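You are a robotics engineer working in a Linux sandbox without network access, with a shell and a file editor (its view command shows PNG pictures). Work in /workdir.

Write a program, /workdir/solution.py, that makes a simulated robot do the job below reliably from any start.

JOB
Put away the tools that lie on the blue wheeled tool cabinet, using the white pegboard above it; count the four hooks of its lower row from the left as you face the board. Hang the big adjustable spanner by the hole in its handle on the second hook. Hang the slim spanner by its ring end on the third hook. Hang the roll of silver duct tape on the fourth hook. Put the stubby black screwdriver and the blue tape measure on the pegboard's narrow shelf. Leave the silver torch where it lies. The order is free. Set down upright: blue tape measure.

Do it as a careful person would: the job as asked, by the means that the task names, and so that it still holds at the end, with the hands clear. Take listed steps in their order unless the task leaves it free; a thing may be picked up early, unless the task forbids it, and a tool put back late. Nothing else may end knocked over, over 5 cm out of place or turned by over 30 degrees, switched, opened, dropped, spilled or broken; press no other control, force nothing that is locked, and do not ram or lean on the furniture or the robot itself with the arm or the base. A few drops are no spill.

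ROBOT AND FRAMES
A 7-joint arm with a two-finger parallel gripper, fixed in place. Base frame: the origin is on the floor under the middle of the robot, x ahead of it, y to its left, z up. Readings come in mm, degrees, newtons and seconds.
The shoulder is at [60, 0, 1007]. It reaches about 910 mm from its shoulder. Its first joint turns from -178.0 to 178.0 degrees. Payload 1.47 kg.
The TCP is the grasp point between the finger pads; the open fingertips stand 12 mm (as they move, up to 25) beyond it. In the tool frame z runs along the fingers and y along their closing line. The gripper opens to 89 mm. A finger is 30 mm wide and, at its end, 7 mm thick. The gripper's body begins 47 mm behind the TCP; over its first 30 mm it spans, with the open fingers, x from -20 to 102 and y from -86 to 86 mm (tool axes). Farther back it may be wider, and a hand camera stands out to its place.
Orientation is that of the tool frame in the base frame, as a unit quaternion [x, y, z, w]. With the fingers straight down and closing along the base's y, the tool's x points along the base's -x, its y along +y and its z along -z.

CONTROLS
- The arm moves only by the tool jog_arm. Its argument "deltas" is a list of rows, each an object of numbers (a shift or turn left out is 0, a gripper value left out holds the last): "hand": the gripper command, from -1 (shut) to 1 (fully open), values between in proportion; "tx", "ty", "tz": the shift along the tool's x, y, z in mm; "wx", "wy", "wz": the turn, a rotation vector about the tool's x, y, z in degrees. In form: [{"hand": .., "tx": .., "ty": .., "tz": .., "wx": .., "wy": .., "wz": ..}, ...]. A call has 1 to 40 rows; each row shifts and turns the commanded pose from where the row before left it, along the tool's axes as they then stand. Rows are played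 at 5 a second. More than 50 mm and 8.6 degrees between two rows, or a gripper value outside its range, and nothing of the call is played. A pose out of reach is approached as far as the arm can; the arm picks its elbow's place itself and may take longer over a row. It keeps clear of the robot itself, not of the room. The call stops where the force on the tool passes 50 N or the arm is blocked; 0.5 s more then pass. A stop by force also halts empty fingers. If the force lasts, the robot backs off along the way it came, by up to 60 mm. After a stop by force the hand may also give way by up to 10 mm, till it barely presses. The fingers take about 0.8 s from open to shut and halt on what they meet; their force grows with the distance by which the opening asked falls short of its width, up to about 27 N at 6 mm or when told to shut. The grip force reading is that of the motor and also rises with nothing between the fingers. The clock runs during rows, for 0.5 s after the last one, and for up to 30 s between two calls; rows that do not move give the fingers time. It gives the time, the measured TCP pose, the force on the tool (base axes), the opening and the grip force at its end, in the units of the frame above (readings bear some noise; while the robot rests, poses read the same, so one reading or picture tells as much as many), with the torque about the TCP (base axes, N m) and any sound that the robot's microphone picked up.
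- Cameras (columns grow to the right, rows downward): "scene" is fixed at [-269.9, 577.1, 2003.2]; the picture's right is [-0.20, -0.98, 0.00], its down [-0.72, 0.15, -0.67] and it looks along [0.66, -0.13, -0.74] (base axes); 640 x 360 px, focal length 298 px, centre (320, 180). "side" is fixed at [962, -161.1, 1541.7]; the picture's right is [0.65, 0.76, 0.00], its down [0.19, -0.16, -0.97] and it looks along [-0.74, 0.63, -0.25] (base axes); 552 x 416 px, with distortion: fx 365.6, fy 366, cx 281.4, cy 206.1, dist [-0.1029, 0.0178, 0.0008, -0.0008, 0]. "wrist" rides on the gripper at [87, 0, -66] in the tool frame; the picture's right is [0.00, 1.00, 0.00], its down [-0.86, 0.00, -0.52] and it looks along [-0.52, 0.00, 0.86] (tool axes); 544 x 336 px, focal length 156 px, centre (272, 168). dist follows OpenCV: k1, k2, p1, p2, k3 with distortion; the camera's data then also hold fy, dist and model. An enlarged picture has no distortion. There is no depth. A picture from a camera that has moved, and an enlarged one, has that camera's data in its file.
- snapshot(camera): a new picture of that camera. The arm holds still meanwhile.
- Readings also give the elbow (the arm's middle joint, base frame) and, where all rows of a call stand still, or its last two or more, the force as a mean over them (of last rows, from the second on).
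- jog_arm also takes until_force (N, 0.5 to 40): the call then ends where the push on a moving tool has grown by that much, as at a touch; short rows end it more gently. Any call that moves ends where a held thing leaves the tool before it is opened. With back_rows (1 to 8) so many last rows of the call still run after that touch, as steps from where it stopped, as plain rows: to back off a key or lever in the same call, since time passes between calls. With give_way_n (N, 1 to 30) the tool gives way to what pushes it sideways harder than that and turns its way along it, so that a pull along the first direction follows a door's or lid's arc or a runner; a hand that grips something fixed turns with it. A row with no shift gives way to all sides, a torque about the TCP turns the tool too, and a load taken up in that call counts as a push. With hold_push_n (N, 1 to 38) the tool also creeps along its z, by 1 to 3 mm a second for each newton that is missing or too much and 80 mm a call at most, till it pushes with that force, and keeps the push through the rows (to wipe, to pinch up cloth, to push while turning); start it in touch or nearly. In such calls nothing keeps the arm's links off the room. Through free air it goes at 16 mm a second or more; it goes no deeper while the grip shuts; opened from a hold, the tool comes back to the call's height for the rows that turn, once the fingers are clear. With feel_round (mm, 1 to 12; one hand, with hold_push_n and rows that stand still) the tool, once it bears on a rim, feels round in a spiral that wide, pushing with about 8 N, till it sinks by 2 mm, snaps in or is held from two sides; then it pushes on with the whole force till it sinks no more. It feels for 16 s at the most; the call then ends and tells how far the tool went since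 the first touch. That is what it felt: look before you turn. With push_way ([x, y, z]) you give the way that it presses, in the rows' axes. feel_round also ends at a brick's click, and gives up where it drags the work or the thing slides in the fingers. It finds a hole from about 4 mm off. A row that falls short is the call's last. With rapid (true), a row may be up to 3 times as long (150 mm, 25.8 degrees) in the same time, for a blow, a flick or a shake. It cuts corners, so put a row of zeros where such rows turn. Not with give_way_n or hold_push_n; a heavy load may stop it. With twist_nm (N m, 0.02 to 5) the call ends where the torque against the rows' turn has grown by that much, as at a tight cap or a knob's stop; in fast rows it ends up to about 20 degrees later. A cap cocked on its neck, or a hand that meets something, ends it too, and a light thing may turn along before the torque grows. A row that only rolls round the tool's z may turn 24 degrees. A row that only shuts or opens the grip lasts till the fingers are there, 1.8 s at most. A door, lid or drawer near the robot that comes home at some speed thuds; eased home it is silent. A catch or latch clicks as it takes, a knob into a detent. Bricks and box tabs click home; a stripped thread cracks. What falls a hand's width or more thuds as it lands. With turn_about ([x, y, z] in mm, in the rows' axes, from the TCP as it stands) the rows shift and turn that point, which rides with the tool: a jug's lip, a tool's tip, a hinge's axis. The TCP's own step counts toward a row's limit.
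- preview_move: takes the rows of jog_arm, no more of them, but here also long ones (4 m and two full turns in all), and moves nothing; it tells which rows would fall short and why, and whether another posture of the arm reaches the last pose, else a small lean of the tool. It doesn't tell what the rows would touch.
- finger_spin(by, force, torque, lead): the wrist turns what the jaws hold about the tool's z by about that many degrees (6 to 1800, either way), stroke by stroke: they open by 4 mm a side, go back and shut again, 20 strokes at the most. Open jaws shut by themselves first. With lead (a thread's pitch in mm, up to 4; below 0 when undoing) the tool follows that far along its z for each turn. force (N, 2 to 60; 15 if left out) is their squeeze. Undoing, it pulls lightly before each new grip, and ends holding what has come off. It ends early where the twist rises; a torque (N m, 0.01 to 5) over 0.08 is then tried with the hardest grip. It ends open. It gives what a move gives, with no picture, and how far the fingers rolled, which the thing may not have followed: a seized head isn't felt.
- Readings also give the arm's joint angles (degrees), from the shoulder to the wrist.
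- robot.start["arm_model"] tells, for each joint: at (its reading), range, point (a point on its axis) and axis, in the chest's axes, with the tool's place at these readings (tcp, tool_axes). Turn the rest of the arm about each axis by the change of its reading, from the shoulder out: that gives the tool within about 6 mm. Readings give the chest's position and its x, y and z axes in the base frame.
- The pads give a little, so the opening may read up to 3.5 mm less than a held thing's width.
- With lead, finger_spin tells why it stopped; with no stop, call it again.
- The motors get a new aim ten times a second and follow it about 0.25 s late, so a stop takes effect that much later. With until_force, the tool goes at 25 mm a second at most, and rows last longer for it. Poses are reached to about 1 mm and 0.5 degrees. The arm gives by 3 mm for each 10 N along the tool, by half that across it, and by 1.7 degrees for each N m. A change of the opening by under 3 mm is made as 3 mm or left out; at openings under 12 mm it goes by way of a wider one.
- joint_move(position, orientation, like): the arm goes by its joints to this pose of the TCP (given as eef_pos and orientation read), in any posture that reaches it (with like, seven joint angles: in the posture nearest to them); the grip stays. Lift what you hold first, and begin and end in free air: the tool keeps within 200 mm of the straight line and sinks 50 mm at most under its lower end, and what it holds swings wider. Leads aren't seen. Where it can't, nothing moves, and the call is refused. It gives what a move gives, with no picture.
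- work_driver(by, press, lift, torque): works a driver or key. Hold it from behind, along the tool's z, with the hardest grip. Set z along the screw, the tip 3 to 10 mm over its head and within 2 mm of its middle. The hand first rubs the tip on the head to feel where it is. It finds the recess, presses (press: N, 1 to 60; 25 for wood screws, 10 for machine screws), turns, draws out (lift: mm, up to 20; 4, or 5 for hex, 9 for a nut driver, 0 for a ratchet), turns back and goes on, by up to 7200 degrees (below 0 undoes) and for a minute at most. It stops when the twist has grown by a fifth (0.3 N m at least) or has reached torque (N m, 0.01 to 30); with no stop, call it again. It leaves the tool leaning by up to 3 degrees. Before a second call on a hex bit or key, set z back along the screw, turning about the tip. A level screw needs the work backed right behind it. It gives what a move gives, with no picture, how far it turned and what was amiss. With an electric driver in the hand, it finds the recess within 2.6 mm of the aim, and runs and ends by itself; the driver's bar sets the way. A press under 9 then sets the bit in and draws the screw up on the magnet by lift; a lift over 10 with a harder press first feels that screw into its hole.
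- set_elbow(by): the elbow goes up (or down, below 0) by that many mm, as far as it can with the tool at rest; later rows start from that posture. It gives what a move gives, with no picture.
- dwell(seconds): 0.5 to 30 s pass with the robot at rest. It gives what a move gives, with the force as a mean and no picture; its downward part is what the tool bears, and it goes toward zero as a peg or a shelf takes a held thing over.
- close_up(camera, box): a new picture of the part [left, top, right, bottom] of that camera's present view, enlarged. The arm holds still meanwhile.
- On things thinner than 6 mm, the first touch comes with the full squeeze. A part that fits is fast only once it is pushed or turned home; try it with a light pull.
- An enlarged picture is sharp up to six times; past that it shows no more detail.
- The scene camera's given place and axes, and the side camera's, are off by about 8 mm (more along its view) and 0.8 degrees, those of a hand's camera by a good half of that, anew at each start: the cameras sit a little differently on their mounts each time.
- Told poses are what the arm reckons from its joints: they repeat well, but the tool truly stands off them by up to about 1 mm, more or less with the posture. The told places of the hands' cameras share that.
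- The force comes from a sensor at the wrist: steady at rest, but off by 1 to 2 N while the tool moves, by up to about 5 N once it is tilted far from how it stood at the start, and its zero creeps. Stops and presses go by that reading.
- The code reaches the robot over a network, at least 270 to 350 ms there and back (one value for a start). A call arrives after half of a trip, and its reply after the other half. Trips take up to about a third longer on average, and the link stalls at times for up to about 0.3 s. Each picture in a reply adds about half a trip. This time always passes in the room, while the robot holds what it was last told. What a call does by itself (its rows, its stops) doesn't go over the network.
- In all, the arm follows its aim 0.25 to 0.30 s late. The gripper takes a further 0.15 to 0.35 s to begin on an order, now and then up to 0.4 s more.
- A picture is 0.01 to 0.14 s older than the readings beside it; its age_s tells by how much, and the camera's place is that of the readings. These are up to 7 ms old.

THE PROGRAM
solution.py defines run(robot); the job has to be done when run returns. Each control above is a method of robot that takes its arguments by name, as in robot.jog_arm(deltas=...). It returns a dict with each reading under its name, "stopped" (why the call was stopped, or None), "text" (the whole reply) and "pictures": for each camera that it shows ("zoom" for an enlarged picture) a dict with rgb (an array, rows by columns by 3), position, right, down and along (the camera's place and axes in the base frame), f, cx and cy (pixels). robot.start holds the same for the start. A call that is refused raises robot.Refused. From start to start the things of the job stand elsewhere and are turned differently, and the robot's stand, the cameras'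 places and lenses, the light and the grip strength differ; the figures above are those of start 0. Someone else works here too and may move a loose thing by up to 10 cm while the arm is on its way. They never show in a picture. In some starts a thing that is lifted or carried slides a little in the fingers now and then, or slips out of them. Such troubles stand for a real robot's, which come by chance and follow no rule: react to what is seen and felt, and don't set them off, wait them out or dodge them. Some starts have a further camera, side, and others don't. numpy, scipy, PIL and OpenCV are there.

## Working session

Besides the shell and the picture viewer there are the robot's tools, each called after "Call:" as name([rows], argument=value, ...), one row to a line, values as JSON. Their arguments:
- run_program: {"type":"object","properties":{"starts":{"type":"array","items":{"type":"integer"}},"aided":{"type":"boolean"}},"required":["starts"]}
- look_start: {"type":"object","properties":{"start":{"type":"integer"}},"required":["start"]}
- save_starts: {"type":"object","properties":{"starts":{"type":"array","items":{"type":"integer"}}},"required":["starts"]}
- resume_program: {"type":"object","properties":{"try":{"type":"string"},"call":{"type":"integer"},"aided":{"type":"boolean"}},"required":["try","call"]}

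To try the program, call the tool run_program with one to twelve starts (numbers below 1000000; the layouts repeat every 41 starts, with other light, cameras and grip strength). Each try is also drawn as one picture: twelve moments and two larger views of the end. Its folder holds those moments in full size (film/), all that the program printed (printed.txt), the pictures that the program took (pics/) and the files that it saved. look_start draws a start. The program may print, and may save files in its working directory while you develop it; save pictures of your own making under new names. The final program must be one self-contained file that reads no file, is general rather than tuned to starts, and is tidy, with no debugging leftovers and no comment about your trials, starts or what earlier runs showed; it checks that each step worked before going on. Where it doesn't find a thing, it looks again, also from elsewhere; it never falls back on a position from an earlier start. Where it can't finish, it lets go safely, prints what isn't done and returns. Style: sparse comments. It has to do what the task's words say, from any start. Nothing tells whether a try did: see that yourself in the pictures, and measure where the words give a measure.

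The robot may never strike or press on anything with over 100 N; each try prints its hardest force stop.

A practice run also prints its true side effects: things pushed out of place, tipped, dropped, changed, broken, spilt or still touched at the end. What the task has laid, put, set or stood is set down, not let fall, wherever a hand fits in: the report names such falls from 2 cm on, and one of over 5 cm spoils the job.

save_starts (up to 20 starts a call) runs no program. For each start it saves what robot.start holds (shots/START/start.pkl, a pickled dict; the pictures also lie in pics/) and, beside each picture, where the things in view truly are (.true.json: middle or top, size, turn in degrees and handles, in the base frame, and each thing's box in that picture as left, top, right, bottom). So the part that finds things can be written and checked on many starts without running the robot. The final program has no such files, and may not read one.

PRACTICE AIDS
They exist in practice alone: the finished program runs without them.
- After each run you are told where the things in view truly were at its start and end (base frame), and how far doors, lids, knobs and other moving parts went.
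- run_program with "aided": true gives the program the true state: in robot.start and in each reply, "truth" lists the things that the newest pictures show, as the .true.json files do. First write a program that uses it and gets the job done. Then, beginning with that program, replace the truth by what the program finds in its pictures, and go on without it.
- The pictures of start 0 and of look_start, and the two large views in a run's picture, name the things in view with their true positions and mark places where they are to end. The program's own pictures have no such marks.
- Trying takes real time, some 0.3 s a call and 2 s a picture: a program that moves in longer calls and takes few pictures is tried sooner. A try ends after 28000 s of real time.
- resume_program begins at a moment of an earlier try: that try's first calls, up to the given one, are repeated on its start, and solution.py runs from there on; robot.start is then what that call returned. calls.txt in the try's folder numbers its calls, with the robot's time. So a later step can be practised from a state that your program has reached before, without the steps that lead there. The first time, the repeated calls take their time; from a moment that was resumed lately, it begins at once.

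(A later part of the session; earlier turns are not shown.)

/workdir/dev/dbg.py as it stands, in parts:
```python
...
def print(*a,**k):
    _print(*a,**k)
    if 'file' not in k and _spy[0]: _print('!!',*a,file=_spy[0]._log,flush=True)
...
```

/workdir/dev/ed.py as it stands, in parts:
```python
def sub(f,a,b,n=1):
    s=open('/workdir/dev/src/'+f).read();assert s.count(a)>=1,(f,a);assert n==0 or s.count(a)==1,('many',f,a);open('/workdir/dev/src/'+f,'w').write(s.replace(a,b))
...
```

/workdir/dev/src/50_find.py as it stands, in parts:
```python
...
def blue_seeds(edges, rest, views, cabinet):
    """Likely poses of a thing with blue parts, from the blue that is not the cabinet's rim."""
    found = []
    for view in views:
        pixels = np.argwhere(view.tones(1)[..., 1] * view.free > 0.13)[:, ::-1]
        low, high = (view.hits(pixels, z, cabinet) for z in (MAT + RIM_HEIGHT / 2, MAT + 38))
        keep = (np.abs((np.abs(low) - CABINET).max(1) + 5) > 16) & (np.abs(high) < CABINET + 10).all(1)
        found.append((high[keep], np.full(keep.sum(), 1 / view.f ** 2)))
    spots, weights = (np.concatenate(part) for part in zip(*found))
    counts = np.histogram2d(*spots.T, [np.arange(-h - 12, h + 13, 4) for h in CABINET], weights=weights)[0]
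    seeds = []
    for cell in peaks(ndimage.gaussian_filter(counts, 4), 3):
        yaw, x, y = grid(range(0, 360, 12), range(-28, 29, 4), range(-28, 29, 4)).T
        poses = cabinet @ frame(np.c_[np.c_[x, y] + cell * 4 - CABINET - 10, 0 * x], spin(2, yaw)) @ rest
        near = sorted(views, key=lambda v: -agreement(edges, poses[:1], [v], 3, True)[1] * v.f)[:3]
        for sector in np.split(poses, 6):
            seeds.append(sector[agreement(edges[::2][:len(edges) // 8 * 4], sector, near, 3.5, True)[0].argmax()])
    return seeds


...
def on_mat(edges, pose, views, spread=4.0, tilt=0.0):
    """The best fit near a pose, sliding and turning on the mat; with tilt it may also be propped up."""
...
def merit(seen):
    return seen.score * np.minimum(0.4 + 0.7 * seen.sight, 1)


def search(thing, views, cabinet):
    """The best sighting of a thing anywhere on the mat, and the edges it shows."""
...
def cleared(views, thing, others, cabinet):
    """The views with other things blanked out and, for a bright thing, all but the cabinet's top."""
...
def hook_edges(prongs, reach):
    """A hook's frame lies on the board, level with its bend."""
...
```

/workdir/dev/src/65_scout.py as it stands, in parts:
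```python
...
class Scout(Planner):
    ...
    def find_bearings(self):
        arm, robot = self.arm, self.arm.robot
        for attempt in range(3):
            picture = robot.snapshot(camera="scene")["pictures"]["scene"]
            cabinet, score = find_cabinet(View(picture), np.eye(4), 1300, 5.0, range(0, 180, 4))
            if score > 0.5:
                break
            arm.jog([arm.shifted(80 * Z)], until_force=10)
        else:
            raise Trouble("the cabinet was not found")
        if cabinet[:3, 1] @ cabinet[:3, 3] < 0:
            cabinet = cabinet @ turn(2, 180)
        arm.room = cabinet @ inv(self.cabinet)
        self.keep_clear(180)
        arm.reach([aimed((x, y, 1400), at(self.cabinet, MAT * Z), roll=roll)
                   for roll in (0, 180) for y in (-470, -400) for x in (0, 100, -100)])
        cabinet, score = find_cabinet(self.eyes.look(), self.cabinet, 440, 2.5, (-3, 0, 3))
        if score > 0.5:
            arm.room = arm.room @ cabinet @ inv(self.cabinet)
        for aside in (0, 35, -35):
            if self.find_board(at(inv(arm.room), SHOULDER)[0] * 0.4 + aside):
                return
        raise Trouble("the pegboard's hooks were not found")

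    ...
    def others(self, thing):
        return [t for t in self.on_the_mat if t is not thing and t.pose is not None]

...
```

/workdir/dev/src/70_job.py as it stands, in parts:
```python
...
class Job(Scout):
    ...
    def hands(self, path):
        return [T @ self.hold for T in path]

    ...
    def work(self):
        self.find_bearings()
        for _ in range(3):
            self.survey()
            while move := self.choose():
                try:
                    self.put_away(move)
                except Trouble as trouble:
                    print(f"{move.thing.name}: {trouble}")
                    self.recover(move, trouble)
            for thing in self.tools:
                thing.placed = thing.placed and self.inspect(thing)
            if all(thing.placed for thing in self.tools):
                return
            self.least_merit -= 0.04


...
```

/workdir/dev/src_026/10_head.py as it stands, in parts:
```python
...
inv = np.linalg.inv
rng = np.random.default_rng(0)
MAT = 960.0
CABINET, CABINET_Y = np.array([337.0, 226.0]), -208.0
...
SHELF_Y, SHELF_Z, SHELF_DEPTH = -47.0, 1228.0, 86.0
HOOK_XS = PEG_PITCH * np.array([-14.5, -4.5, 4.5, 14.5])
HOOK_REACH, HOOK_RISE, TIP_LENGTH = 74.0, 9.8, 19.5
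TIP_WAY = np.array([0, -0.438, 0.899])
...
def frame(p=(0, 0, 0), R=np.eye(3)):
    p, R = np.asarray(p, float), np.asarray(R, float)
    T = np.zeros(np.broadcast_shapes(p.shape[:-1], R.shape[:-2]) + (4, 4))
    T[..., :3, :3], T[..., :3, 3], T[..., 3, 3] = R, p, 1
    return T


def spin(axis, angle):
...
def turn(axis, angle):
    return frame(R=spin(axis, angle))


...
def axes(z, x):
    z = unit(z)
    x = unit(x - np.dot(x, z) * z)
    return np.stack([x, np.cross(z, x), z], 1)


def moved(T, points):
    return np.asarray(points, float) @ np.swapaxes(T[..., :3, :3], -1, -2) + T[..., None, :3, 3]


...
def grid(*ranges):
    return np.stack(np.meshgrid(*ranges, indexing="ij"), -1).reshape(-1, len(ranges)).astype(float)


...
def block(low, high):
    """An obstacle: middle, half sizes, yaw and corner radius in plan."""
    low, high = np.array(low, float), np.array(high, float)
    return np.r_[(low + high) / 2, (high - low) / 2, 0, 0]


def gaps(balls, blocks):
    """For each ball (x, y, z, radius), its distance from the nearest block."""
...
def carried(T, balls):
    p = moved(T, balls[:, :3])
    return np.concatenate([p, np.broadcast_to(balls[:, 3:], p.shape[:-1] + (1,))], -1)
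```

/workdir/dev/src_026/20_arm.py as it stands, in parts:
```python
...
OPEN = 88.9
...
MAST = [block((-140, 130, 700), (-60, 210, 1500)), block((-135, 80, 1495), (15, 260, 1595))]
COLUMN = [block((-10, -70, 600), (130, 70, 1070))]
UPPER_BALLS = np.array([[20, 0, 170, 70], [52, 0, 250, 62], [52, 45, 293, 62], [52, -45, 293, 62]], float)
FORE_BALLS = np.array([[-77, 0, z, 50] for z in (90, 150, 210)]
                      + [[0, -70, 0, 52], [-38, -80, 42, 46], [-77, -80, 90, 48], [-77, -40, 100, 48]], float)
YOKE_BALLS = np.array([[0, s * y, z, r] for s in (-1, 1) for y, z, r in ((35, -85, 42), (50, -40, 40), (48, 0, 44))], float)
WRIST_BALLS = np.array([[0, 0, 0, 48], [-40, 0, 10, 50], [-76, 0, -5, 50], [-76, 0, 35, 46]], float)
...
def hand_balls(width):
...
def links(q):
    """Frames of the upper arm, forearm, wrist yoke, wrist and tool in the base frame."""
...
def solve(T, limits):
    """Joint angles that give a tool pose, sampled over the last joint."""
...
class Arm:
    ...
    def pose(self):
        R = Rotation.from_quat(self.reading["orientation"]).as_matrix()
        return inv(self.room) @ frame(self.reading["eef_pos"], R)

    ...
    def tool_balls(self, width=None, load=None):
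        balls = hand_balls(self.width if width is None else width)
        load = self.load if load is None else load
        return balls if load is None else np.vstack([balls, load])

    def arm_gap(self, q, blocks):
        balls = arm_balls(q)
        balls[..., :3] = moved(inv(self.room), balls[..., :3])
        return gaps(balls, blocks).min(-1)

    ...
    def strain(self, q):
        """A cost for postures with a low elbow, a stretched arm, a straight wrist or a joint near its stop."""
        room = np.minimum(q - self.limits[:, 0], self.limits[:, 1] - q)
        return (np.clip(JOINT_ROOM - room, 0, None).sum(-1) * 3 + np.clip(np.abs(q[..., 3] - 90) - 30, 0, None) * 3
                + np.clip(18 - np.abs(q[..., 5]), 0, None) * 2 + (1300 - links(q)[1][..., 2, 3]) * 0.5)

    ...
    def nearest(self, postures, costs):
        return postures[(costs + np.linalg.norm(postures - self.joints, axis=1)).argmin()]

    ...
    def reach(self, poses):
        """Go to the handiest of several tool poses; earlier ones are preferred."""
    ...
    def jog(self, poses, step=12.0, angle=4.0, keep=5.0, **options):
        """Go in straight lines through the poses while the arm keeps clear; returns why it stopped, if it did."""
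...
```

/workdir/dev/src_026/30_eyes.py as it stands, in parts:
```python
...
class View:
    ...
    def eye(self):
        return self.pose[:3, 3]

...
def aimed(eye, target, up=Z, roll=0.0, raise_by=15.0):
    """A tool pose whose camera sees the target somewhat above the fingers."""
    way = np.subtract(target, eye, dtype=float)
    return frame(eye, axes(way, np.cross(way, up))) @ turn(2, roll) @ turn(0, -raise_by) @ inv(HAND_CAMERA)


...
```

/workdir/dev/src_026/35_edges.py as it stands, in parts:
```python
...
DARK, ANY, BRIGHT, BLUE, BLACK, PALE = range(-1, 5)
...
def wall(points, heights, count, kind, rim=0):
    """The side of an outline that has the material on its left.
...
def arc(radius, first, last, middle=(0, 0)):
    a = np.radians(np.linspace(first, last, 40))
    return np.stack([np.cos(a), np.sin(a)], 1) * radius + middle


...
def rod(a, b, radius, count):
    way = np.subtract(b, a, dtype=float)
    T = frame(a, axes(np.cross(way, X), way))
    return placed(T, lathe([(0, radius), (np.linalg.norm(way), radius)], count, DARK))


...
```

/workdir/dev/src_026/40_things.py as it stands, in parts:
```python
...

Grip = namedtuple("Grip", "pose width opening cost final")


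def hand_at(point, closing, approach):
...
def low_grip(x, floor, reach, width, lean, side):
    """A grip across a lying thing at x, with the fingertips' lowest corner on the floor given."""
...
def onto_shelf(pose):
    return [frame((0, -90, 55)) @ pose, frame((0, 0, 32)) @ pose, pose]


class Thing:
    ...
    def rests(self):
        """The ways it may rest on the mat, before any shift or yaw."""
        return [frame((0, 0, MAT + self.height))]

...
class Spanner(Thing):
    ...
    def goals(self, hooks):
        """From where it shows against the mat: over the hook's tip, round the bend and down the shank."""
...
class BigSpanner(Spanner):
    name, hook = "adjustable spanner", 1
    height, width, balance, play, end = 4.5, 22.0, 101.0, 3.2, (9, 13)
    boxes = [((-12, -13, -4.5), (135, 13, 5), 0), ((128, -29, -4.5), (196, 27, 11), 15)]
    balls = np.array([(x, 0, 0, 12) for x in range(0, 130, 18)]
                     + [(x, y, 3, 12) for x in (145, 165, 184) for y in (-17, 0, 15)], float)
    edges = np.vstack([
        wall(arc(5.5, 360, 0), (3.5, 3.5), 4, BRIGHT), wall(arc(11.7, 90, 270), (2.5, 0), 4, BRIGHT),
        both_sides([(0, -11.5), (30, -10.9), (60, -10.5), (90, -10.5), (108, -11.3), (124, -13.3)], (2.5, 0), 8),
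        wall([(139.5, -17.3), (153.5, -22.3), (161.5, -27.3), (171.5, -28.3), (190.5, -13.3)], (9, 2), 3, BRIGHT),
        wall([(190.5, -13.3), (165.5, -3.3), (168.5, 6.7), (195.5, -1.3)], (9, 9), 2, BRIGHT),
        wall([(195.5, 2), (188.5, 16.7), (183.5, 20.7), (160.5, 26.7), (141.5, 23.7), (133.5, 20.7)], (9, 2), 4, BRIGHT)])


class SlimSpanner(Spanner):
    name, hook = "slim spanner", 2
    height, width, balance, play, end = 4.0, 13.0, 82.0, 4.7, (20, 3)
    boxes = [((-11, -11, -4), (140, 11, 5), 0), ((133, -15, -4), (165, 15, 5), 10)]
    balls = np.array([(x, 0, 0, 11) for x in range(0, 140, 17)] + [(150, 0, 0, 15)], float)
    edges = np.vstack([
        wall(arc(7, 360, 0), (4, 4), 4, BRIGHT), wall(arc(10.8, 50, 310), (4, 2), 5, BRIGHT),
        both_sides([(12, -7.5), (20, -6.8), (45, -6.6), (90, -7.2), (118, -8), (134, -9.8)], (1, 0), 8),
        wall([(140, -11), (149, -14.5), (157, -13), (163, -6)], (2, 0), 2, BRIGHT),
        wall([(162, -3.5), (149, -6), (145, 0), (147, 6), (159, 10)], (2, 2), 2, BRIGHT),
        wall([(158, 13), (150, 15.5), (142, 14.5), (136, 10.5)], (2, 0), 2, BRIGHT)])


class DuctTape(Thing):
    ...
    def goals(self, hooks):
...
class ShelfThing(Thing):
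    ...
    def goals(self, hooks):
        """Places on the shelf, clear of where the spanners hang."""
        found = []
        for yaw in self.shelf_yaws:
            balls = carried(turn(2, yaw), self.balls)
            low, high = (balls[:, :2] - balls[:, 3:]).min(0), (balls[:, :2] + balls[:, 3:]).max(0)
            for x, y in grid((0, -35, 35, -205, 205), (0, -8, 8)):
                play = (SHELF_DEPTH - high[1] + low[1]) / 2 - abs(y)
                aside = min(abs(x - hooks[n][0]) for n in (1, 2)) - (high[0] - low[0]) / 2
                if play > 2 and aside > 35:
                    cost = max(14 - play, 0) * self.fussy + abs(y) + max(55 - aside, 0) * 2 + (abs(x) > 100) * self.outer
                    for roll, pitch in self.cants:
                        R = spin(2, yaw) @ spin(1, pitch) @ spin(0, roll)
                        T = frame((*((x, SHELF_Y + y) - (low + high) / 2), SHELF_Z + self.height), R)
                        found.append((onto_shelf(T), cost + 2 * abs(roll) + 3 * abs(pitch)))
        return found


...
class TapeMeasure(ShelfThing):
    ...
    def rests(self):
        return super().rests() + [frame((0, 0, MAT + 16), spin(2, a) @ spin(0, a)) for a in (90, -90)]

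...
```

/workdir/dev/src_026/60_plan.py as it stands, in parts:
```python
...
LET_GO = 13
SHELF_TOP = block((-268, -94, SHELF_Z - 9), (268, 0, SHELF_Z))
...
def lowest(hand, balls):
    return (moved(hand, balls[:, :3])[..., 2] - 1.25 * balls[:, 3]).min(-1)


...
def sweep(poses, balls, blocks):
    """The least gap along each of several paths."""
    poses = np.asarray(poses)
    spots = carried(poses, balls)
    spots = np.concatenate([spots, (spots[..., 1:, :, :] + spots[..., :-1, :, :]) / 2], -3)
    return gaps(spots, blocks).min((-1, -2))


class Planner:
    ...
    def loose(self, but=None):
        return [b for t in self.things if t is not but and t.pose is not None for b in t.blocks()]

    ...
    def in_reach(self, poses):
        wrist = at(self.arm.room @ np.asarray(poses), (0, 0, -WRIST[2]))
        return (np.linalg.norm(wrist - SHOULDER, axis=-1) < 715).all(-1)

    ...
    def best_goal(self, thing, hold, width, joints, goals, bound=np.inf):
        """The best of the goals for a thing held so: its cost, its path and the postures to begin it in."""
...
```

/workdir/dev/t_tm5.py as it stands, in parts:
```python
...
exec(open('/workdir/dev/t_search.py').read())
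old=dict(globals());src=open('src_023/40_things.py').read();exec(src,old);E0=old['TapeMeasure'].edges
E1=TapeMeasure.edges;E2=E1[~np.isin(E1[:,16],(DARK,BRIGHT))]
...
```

```bash
cd /workdir/dev; for f in src/*.py; do awk -v f=$(basename $f .py) 'length>120{print f":"NR": "$0}' $f; done
```

```text
20_arm:15: YOKE_BALLS = np.array([[0, s * y, z, r] for s in (-1, 1) for y, z, r in ((35, -85, 42), (50, -40, 40), (48, 0, 44))], float)
20_arm:86:         miss = np.concatenate([(T - tool)[..., :3, 3] / 300, np.cross(tool[..., :3, :3], T[:3, :3], axis=-2).sum(-1) / 2], -1)
20_arm:88:             step = np.degrees(effect @ np.linalg.solve(np.swapaxes(effect, -1, -2) @ effect + 1e-4 * np.eye(6), miss[..., None]))[..., 0]
20_arm:109:     return np.concatenate([carried(T, b) for T, b in zip(links(q), (UPPER_BALLS, FORE_BALLS, YOKE_BALLS, WRIST_BALLS))], -2)
20_arm:114:     return np.minimum(gaps(balls, MAST).min(-1), gaps(balls[..., len(UPPER_BALLS) + len(FORE_BALLS):, :], COLUMN).min(-1))
20_arm:157:         """How far postures keep from the robot itself, the blocks and the fences, and how well a load keeps over the mat."""
20_arm:162:         room = [np.minimum(gaps(carried(tool, balls), b).min(-1), self.arm_gap(q, b)) for b in (self.blocks, self.fences)]
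20_arm:188:         return good, self.strain(track).max(0) + np.clip(50 - gap, 0, None) * 2 + np.clip(18 - gap, 0, 10) * 10 + 200 * ~good
20_arm:191:         """Postures to begin a way through the poses in, and their costs, which take in those of the postures near by."""
20_arm:214:             aim = np.clip(ends[0] + rng.random() * (goal - ends[0]) + rng.normal(0, 15 + n / 8, 7), *self.limits.T) if n else goal
20_arm:225:         if self.load is not None and (self.width < self.held_width * 0.55 or "left the tool" in (reply["stopped"] or "")):
35_edges:105:     full = np.stack([np.select([kind == BRIGHT, kind == DARK], [0.5, 0.3], 0.16), np.full(len(kind), 0.15)], 1).repeat(4, 0)
40_things:89:             stations = [(bend + (0, -180, -125), 95), (bend + TIP_WAY * (TIP_LENGTH + 22), tilt), (bend + TIP_WAY * 7, tilt),
40_things:90:                         (bend + (0, 0, 1), 34), (bend + (0, 8, 0), self.end[1] + 3), (bend + (0, self.end[0], -1), self.end[1])]
40_things:106:         wall([(195.5, 2), (188.5, 16.7), (183.5, 20.7), (160.5, 26.7), (141.5, 23.7), (133.5, 20.7)], (9, 2), 4, BRIGHT)])
40_things:127:     edges = np.vstack([wall(arc(57.5, 0, 360), (-24, 24), 12, BRIGHT), wall(arc(38.5, 360, 0), (24, 24), 10, BRIGHT, 1)])
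40_things:159:                     cost = max(14 - play, 0) * self.fussy + abs(y) + max(55 - aside, 0) * 2 + (abs(x) > 100) * self.outer
40_things:172:     balls = np.array([(-7, 0, 0, 16.5), (6, 0, 0, 16.5), (22, 0, 0, 14), (45, 0, 0, 4), (58, 0, 0, 4), (69, 0, 0, 3)], float)
40_things:183:         square = [Grip(low_grip(2, 6.5 - self.height, 10, 35, lean, side), 35, opening, abs(lean) * 0.3 + (62 - opening) * 3, True)
40_things:190:         return super().goals(hooks) + [(onto_shelf(frame((x, -35, SHELF_Z + self.height + 1), spin(2, yaw) @ spin(1, pitch))), 250 + pitch)
40_things:201:     flank = np.vstack([wall([(35.5, -32), (35, -12), *arc(34.8, 0, 180, (-0.3, -0.3)), (-35, -32), (35.5, -32)], (-15.5, 15.5), 14, ANY, 1),
40_things:218:                            abs(lean) * 0.3 + (60 - opening) * 3 + 2 * up, True) for opening in (60, 46) for up in (0, 11)]
40_things:224:             found += [Grip(inv(rest) @ turn(2, yaw) @ low_grip(x, MAT + floor, 10, width, lean, side), width, OPEN, 60 + 5 * floor, False)
40_things:233:                        wall([(-83, 10), (-83, -10)], (9, 0), 1, BRIGHT), wall([(83, -14), (83, 14)], (15, 0), 1, BRIGHT)])
50_find:105:         found += [(on_mat(edges, seeds[n], views), edges) for n in np.argsort(-rough)[:4] if rough[n] > 0.6 * rough.max()]
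50_find:124:                 cv2.fillConvexPoly(view.free, cv2.convexHull(np.clip(pixels[seen > 0], -3000, 3000).astype(np.int32)), 0)
50_find:136:         parts += [rod((x, -10, (10 - reach) * 0.07), bend, 2.3, 5), rod(bend + 2 * TIP_WAY, bend + TIP_LENGTH * TIP_WAY, 2.3, 3)]
50_find:140: HOOK_ROW = np.vstack([hook_edges(HOOK_XS[1:3], HOOK_REACH), hook_edges(HOOK_XS[3] + np.array([-11.5, 11.5]), HOOK_REACH + 11)])
60_plan:13:               block((-268, -94, SHELF_Z - 9), (268, 0, SHELF_Z - 7)), block((-268, -96, SHELF_Z - 9), (268, -91, SHELF_Z + 15)),
60_plan:93:             if lowest(hand, balls) > MAT - 2 and self.in_reach(path) and sweep([hand], hand_balls(grip.width), blocks[1:]) > 0:
60_plan:103:         for rest, (x, y, off) in product(thing.rests(), grid(range(-240, 241, 60), range(-150, 91, 40), range(-160, 181, 20))):
60_plan:119:         gap = np.min([sweep(hands, hand_balls(width), blocks[1:]), sweep(leaving, hand_balls(min(width + LET_GO, OPEN)), blocks[1:]),
60_plan:121:         gap[(sweep(leaving, hand_balls(width), [SHELF_TOP]) < 0) | (lowest(hands[:, -1], hand_balls(width)) < MAT - 8)] = 0
60_plan:126:             cost += np.min(strain + 0.6 * np.clip(np.linalg.norm(first - joints, axis=1) - 130, 0, None), initial=np.inf)
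60_plan:142:                 rest, path, _ = self.best_goal(thing, grip.pose, grip.width, self.arm.nearest(first, strain), goals, best.cost - cost)
60_plan:175:         tops = tops[(tops[:, 2] > tops[:, 2].max() - 12) & (np.abs(moved(inv(self.cabinet), tops)[:, :2]) < CABINET - 20).all(1)]
60_plan:189:             balks = sum((np.abs(hands - T).max((1, 2)) < 20) & (np.abs(hands - T)[:, :3, :3].max((1, 2)) < 0.5) for T in thing.balked)
65_scout:65:         eyes = [(side * x, y + nearer, z) for x, y, z in ((150, -360, 1370), (120, -400, 1350), (80, -320, 1370), (150, -300, 1370))]
65_scout:67:         self.arm.reach([aimed(eye, (side * 160, -200, MAT), up=Y, roll=roll) for roll in (0, -side * 40, side * 40) for eye in eyes])
65_scout:81:                 seen = on_mat(thing.edges, thing.pose, cleared(views, thing, [], self.cabinet)) if thing.pose is not None else None
70_job:9:         self.tools = [t for kind in (Screwdriver, TapeMeasure, DuctTape, Spanner) for t in self.things if isinstance(t, kind)]
70_job:56:             stop = arm.jog([leg @ arm.pose], step=2, until_force=18, hold_push_n=push, push_way=(-arm.pose[2, :3]).tolist())
70_job:222:         step = self.shelve if isinstance(thing, ShelfThing) else self.hang_spanner if isinstance(thing, Spanner) else self.hang_roll
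70_job:268:         room = np.minimum(gaps(carried(poses, arm.tool_balls(load=load)) * (1, 1, 0, 1) + (0, 0, MAT, 0), self.loose()).min(1), 40)
```

```bash
cd /workdir/dev; cp -r src src_028; python3 - <<'EOF'
exec(open('ed.py').read())
A='20_arm.py'
sub(A,'''YOKE_BALLS = np.array([[0, s * y, z, r] for s in (-1, 1) for y, z, r in ((35, -85, 42), (50, -40, 40), (48, 0, 44))], float)''',
'''YOKE_BALLS = np.array([[0, s * y, z, r] for s in (-1, 1)
                       for y, z, r in ((35, -85, 42), (50, -40, 40), (48, 0, 44))], float)''')
sub(A,'''        miss = np.concatenate([(T - tool)[..., :3, 3] / 300, np.cross(tool[..., :3, :3], T[:3, :3], axis=-2).sum(-1) / 2], -1)
''','''        askew = np.cross(tool[..., :3, :3], T[:3, :3], axis=-2).sum(-1) / 2
        miss = np.concatenate([(T - tool)[..., :3, 3] / 300, askew], -1)
''')
sub(A,'''            step = np.degrees(effect @ np.linalg.solve(np.swapaxes(effect, -1, -2) @ effect + 1e-4 * np.eye(6), miss[..., None]))[..., 0]
''','''            damped = np.swapaxes(effect, -1, -2) @ effect + 1e-4 * np.eye(6)
            step = np.degrees(effect @ np.linalg.solve(damped, miss[..., None]))[..., 0]
''')
sub(A,'''    return np.concatenate([carried(T, b) for T, b in zip(links(q), (UPPER_BALLS, FORE_BALLS, YOKE_BALLS, WRIST_BALLS))], -2)
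''','''    parts = UPPER_BALLS, FORE_BALLS, YOKE_BALLS, WRIST_BALLS
    return np.concatenate([carried(T, balls) for T, balls in zip(links(q), parts)], -2)
''')
sub(A,'''    return np.minimum(gaps(balls, MAST).min(-1), gaps(balls[..., len(UPPER_BALLS) + len(FORE_BALLS):, :], COLUMN).min(-1))
''','''    wrist = balls[..., len(UPPER_BALLS) + len(FORE_BALLS):, :]
    return np.minimum(gaps(balls, MAST).min(-1), gaps(wrist, COLUMN).min(-1))
''')
sub(A,'''"""How far postures keep from the robot itself, the blocks and the fences, and how well a load keeps over the mat."""''',
'''"""How far postures keep from the robot itself, the blocks and the fences, and a load within the mat's edge."""''')
sub(A,'''        room = [np.minimum(gaps(carried(tool, balls), b).min(-1), self.arm_gap(q, b)) for b in (self.blocks, self.fences)]
''','''        room = [np.minimum(gaps(carried(tool, balls), blocks).min(-1), self.arm_gap(q, blocks))
                for blocks in (self.blocks, self.fences)]
''')
sub(A,'''        return good, self.strain(track).max(0) + np.clip(50 - gap, 0, None) * 2 + np.clip(18 - gap, 0, 10) * 10 + 200 * ~good
''','''        cramp = np.clip(50 - gap, 0, None) * 2 + np.clip(18 - gap, 0, 10) * 10
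        return good, self.strain(track).max(0) + cramp + 200 * ~good
''')
sub(A,'''"""Postures to begin a way through the poses in, and their costs, which take in those of the postures near by."""''',
'''"""Postures to begin a way through the poses in, and their costs, averaged over the postures near by."""''')
sub(A,'''            aim = np.clip(ends[0] + rng.random() * (goal - ends[0]) + rng.normal(0, 15 + n / 8, 7), *self.limits.T) if n else goal
''','''            aim = ends[0] + rng.random() * (goal - ends[0]) + rng.normal(0, 15 + n / 8, 7)
            aim = np.clip(aim, *self.limits.T) if n else goal
''')
sub(A,'''        if self.load is not None and (self.width < self.held_width * 0.55 or "left the tool" in (reply["stopped"] or "")):
''','''        told = "left the tool" in (reply["stopped"] or "")
        if self.load is not None and (told or self.width < self.held_width * 0.55):
''')
sub('35_edges.py','''    full = np.stack([np.select([kind == BRIGHT, kind == DARK], [0.5, 0.3], 0.16), np.full(len(kind), 0.15)], 1).repeat(4, 0)
''','''    contrast = np.select([kind == BRIGHT, kind == DARK], [0.5, 0.3], 0.16)
    full = np.stack([contrast, np.full(len(kind), 0.15)], 1).repeat(4, 0)
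''')
T='40_things.py'
sub(T,'''            stations = [(bend + (0, -180, -125), 95), (bend + TIP_WAY * (TIP_LENGTH + 22), tilt), (bend + TIP_WAY * 7, tilt),
                        (bend + (0, 0, 1), 34), (bend + (0, 8, 0), self.end[1] + 3), (bend + (0, self.end[0], -1), self.end[1])]
            found.append(([frame(p, spin(0, -a) @ axes(-Y, -Z)) for p, a in stations], (58 - tilt) * 4))
''','''            stations = [((0, -180, -125), 95), (TIP_WAY * (TIP_LENGTH + 22), tilt), (TIP_WAY * 7, tilt),
                        ((0, 0, 1), 34), ((0, 8, 0), self.end_tilt + 3), ((0, self.end_depth, -1), self.end_tilt)]
            found.append(([frame(bend + p, spin(0, -a) @ axes(-Y, -Z)) for p, a in stations], (58 - tilt) * 4))
''')
sub(T,'''    height, width, balance, play, end = 4.5, 22.0, 101.0, 3.2, (9, 13)
''','''    height, width, balance, play, end_depth, end_tilt = 4.5, 22.0, 101.0, 3.2, 9, 13
''')
sub(T,'''    height, width, balance, play, end = 4.0, 13.0, 82.0, 4.7, (20, 3)
''','''    height, width, balance, play, end_depth, end_tilt = 4.0, 13.0, 82.0, 4.7, 20, 3
''')
sub(T,'''        wall([(195.5, 2), (188.5, 16.7), (183.5, 20.7), (160.5, 26.7), (141.5, 23.7), (133.5, 20.7)], (9, 2), 4, BRIGHT)])''',
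'''        wall([(195.5, 2), (188.5, 16.7), (183.5, 20.7), (160.5, 26.7), (141.5, 23.7), (133.5, 20.7)],
             (9, 2), 4, BRIGHT)])''')
sub(T,'''    edges = np.vstack([wall(arc(57.5, 0, 360), (-24, 24), 12, BRIGHT), wall(arc(38.5, 360, 0), (24, 24), 10, BRIGHT, 1)])''',
'''    edges = np.vstack([wall(arc(57.5, 0, 360), (-24, 24), 12, BRIGHT),
                       wall(arc(38.5, 360, 0), (24, 24), 10, BRIGHT, 1)])''')
sub(T,'''                    cost = max(14 - play, 0) * self.fussy + abs(y) + max(55 - aside, 0) * 2 + (abs(x) > 100) * self.outer
''','''                    cost = max(14 - play, 0) * self.fussy + abs(y) + max(55 - aside, 0) * 2
                    cost += (abs(x) > 100) * self.outer
''')
sub(T,'''    balls = np.array([(-7, 0, 0, 16.5), (6, 0, 0, 16.5), (22, 0, 0, 14), (45, 0, 0, 4), (58, 0, 0, 4), (69, 0, 0, 3)], float)''',
'''    balls = np.array([(x, 0, 0, r) for x, r in ((-7, 16.5), (6, 16.5), (22, 14), (45, 4), (58, 4), (69, 3))])''')
sub(T,'''        square = [Grip(low_grip(2, 6.5 - self.height, 10, 35, lean, side), 35, opening, abs(lean) * 0.3 + (62 - opening) * 3, True)
''','''        square = [Grip(low_grip(2, 6.5 - self.height, 10, 35, lean, side), 35, opening,
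                       abs(lean) * 0.3 + (62 - opening) * 3, True)
''')
sub(T,'''        return super().goals(hooks) + [(onto_shelf(frame((x, -35, SHELF_Z + self.height + 1), spin(2, yaw) @ spin(1, pitch))), 250 + pitch)
                                       for x, yaw, pitch in grid((0, -35, 35, -205, 205), (-70, -90, -110), (0, 6))]
''','''        found = super().goals(hooks)
        for x, yaw, pitch in grid(SHELF_XS, (-70, -90, -110), (0, 6)):
            T = frame((x, -35, SHELF_Z + self.height + 1), spin(2, yaw) @ spin(1, pitch))
            found.append((onto_shelf(T), 250 + pitch))
        return found
''')
sub(T,'grid((0, -35, 35, -205, 205), (0, -8, 8))','grid(SHELF_XS, (0, -8, 8))')
sub(T,'''Grip = namedtuple("Grip", "pose width opening cost final")
''','''Grip = namedtuple("Grip", "pose width opening cost final")
SHELF_XS = 0, -35, 35, -205, 205
''')
sub(T,'''    flank = np.vstack([wall([(35.5, -32), (35, -12), *arc(34.8, 0, 180, (-0.3, -0.3)), (-35, -32), (35.5, -32)], (-15.5, 15.5), 14, ANY, 1),
''','''    case = [(35.5, -32), (35, -12), *arc(34.8, 0, 180, (-0.3, -0.3)), (-35, -32), (35.5, -32)]
    flank = np.vstack([wall(case, (-15.5, 15.5), 14, ANY, 1),
''')
sub(T,'''                           abs(lean) * 0.3 + (60 - opening) * 3 + 2 * up, True) for opening in (60, 46) for up in (0, 11)]
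''','''                           abs(lean) * 0.3 + (60 - opening) * 3 + 2 * up, True)
                      for opening in (60, 46) for up in (0, 11)]
''')
sub(T,'''            found += [Grip(inv(rest) @ turn(2, yaw) @ low_grip(x, MAT + floor, 10, width, lean, side), width, OPEN, 60 + 5 * floor, False)
                      for lean, side, floor in grid(range(-70, 71, 10), (1, -1), (3, 13))]
''','''            for lean, side, floor in grid(range(-70, 71, 10), (1, -1), (3, 13)):
                hand = inv(rest) @ turn(2, yaw) @ low_grip(x, MAT + floor, 10, width, lean, side)
                found.append(Grip(hand, width, OPEN, 60 + 5 * floor, False))
''')
sub(T,'''                       wall([(-83, 10), (-83, -10)], (9, 0), 1, BRIGHT), wall([(83, -14), (83, 14)], (15, 0), 1, BRIGHT)])''',
'''                       wall([(-83, 10), (-83, -10)], (9, 0), 1, BRIGHT),
                       wall([(83, -14), (83, 14)], (15, 0), 1, BRIGHT)])''')
F='50_find.py'
sub(F,'''        found += [(on_mat(edges, seeds[n], views), edges) for n in np.argsort(-rough)[:4] if rough[n] > 0.6 * rough.max()]
''','''        likely = [seeds[n] for n in np.argsort(-rough)[:4] if rough[n] > 0.6 * rough.max()]
        found += [(on_mat(edges, seed, views), edges) for seed in likely]
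''')
sub(F,'''                cv2.fillConvexPoly(view.free, cv2.convexHull(np.clip(pixels[seen > 0], -3000, 3000).astype(np.int32)), 0)
''','''                hull = cv2.convexHull(np.clip(pixels[seen > 0], -3000, 3000).astype(np.int32))
                cv2.fillConvexPoly(view.free, hull, 0)
''')
sub(F,'''        parts += [rod((x, -10, (10 - reach) * 0.07), bend, 2.3, 5), rod(bend + 2 * TIP_WAY, bend + TIP_LENGTH * TIP_WAY, 2.3, 3)]
''','''        parts += [rod((x, -10, (10 - reach) * 0.07), bend, 2.3, 5),
                  rod(bend + 2 * TIP_WAY, bend + TIP_LENGTH * TIP_WAY, 2.3, 3)]
''')
sub(F,'''HOOK_ROW = np.vstack([hook_edges(HOOK_XS[1:3], HOOK_REACH), hook_edges(HOOK_XS[3] + np.array([-11.5, 11.5]), HOOK_REACH + 11)])''',
'''HOOK_ROW = np.vstack([hook_edges(HOOK_XS[1:3], HOOK_REACH),
                      hook_edges(HOOK_XS[3] + np.array([-11.5, 11.5]), HOOK_REACH + 11)])''')
P='60_plan.py'
sub(P,'''              block((-268, -94, SHELF_Z - 9), (268, 0, SHELF_Z - 7)), block((-268, -96, SHELF_Z - 9), (268, -91, SHELF_Z + 15)),
''','''              block((-268, -94, SHELF_Z - 9), (268, 0, SHELF_Z - 7)),
              block((-268, -96, SHELF_Z - 9), (268, -91, SHELF_Z + 15)),
''')
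sub(P,'''            if lowest(hand, balls) > MAT - 2 and self.in_reach(path) and sweep([hand], hand_balls(grip.width), blocks[1:]) > 0:
                brush''','''            if lowest(hand, balls) <= MAT - 2 or not self.in_reach(path):
                continue
            if sweep([hand], hand_balls(grip.width), blocks[1:]) > 0:
                brush''')
sub(P,'''        for rest, (x, y, off) in product(thing.rests(), grid(range(-240, 241, 60), range(-150, 91, 40), range(-160, 181, 20))):
''','''        places = grid(range(-240, 241, 60), range(-150, 91, 40), range(-160, 181, 20))
        for rest, (x, y, off) in product(thing.rests(), places):
''')
sub(P,'''        gap = np.min([sweep(hands, hand_balls(width), blocks[1:]), sweep(leaving, hand_balls(min(width + LET_GO, OPEN)), blocks[1:]),
''','''        shut, opened = hand_balls(width), hand_balls(min(width + LET_GO, OPEN))
        gap = np.min([sweep(hands, shut, blocks[1:]), sweep(leaving, opened, blocks[1:]),
''')
sub(P,'''        gap[(sweep(leaving, hand_balls(width), [SHELF_TOP]) < 0) | (lowest(hands[:, -1], hand_balls(width)) < MAT - 8)] = 0
''','''        gap[(sweep(leaving, shut, [SHELF_TOP]) < 0) | (lowest(hands[:, -1], shut) < MAT - 8)] = 0
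''')
sub(P,'''            cost += np.min(strain + 0.6 * np.clip(np.linalg.norm(first - joints, axis=1) - 130, 0, None), initial=np.inf)
''','''            detour = np.clip(np.linalg.norm(first - joints, axis=1) - 130, 0, None)
            cost += np.min(strain + 0.6 * detour, initial=np.inf)
''')
sub(P,'''                rest, path, _ = self.best_goal(thing, grip.pose, grip.width, self.arm.nearest(first, strain), goals, best.cost - cost)
''','''                joints = self.arm.nearest(first, strain)
                rest, path, _ = self.best_goal(thing, grip.pose, grip.width, joints, goals, best.cost - cost)
''')
sub(P,'''        tops = tops[(tops[:, 2] > tops[:, 2].max() - 12) & (np.abs(moved(inv(self.cabinet), tops)[:, :2]) < CABINET - 20).all(1)]
''','''        inside = (np.abs(moved(inv(self.cabinet), tops)[:, :2]) < CABINET - 20).all(1)
        tops = tops[inside & (tops[:, 2] > tops[:, 2].max() - 12)]
''')
sub(P,'''            balks = sum((np.abs(hands - T).max((1, 2)) < 20) & (np.abs(hands - T)[:, :3, :3].max((1, 2)) < 0.5) for T in thing.balked)
''','''            balks = sum((np.abs(hands - T) < (0.5, 0.5, 0.5, 20)).all((1, 2)) for T in thing.balked)
''')
S='65_scout.py'
sub(S,'for attempt in range(3):\n            picture','for _ in range(3):\n            picture')
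sub(S,'''        eyes = [(side * x, y + nearer, z) for x, y, z in ((150, -360, 1370), (120, -400, 1350), (80, -320, 1370), (150, -300, 1370))]
''','''        eyes = ((150, -360, 1370), (120, -400, 1350), (80, -320, 1370), (150, -300, 1370))
''')
sub(S,'''        self.arm.reach([aimed(eye, (side * 160, -200, MAT), up=Y, roll=roll) for roll in (0, -side * 40, side * 40) for eye in eyes])
''','''        self.arm.reach([aimed((side * x, y + nearer, z), (side * 160, -200, MAT), up=Y, roll=side * roll)
                        for roll in (0, -40, 40) for x, y, z in eyes])
''')
sub(S,'''            found = []
            for thing in self.on_the_mat:
                seen = on_mat(thing.edges, thing.pose, cleared(views, thing, [], self.cabinet)) if thing.pose is not None else None
                thing.pose = seen.pose if seen and merit(seen) > 0.6 else None
                found += [thing] * (thing.pose is not None)
            for thing in [t for t in self.on_the_mat if t.pose is None]:
                seen, edges = search(thing, cleared(views, thing, found, self.cabinet), self.cabinet)
                if merit(seen) > self.least_merit:
                    thing.pose, thing.edges = seen.pose, edges
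                    found.append(thing)
            if len(found) == len(self.on_the_mat):
                return
''','''            for thing in [t for t in self.on_the_mat if t.pose is not None]:
                seen = on_mat(thing.edges, thing.pose, cleared(views, thing, [], self.cabinet))
                thing.pose = seen.pose if merit(seen) > 0.6 else None
            for thing in [t for t in self.on_the_mat if t.pose is None]:
                seen, edges = search(thing, cleared(views, thing, self.others(thing), self.cabinet), self.cabinet)
                if merit(seen) > self.least_merit:
                    thing.pose, thing.edges = seen.pose, edges
            if all(thing.pose is not None for thing in self.on_the_mat):
                return
''')
J='70_job.py'
sub(J,'''        self.tools = [t for kind in (Screwdriver, TapeMeasure, DuctTape, Spanner) for t in self.things if isinstance(t, kind)]
''','''        order = Screwdriver, TapeMeasure, DuctTape, Spanner
        self.tools = [t for kind in order for t in self.things if isinstance(t, kind)]
''')
sub(J,'''            stop = arm.jog([leg @ arm.pose], step=2, until_force=18, hold_push_n=push, push_way=(-arm.pose[2, :3]).tolist())
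''','''            down = (-arm.pose[2, :3]).tolist()
            stop = arm.jog([leg @ arm.pose], step=2, until_force=18, hold_push_n=push, push_way=down)
''')
sub(J,'''        step = self.shelve if isinstance(thing, ShelfThing) else self.hang_spanner if isinstance(thing, Spanner) else self.hang_roll
''','''        hang = self.hang_spanner if isinstance(thing, Spanner) else self.hang_roll
        step = self.shelve if isinstance(thing, ShelfThing) else hang
''')
sub(J,'''        room = np.minimum(gaps(carried(poses, arm.tool_balls(load=load)) * (1, 1, 0, 1) + (0, 0, MAT, 0), self.loose()).min(1), 40)
''','''        shadows = carried(poses, arm.tool_balls(load=load)) * (1, 1, 0, 1) + (0, 0, MAT, 0)
        room = np.minimum(gaps(shadows, self.loose()).min(1), 40)
''')
EOF
for f in src/*.py; do awk -v f=$(basename $f .py) 'length>120{print f":"NR": "$0}' $f; done; grep -n "\.end\b" src/*.py *.py | head; ./build.sh; timeout 200 python3 t_plan.py 36 38 | cut -c1-260; timeout 200 python3 t_slide.py 023_start33 | cut -c1-200
```

```text
1954 ../solution.py
36 me [ 142. -783.] unknown ['torc'] | scre 342@-16,-42 | tape 280@-205,120 | duct 219 | adju 186 | slim 130 LEFT [] 11s
38 me [  92. -733.] unknown ['torc'] | scre 263@-20,-32 | tape 232@-205,-50 | duct 271 | adju 194 | slim 221 LEFT [] 13s
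tape measure turn 613 533 from [-40. -60. 993.] to [  -1. -240.  994.] hand [ -35.  -77. 1012.] [-0.21  0.74 -0.64] [-0.17  0.62  0.77] 13s
screwdriver home 336 336 from [-84. -45. 976.] to [ -23.  -65. 1244.] hand [-81. -50. 992.] [-0.53  0.68 -0.5 ] [-0.31  0.39  0.87] 1s
tape measure home 223 223 from [  -1. -240.  994.] to [ 205.  -47. 1262.] hand [   7. -240.  996.] [-0.94 -0.01 -0.34] [-0.34 -0.    0.94] 3s
```

```bash
cd /workdir; python3 - <<'EOF'
import os,collections
d=collections.defaultdict(list)
for r in sorted(os.listdir('runs')):
    if '_start' in r:
        n,s=r.split('_start')
        if int(n)>=15: d[int(s)%41].append(int(n))
print({k:d.get(k,[]) for k in range(41)})
EOF
cp -r dev/src dev/src_029; df -h /workdir | tail -1
```

```text
{0: [20], 1: [16, 23], 2: [15], 3: [16, 24, 27], 4: [16], 5: [16], 6: [17, 18, 19], 7: [17], 8: [17], 9: [19], 10: [20, 23], 11: [17], 12: [19], 13: [17], 14: [19], 15: [19], 16: [19, 20], 17: [20, 21], 18: [21, 23], 19: [20], 20: [20], 21: [20, 21, 22], 22: [20], 23: [17], 24: [20, 21, 23], 25: [20], 26: [20, 21], 27: [20], 28: [21], 29: [21, 23], 30: [21], 31: [21], 32: [21], 33: [21, 23, 25, 28], 34: [21, 23], 35: [23, 26], 36: [23], 37: [23], 38: [23], 39: [23], 40: []}
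/dev/vda        252G  5.5G   76G   7% /
```

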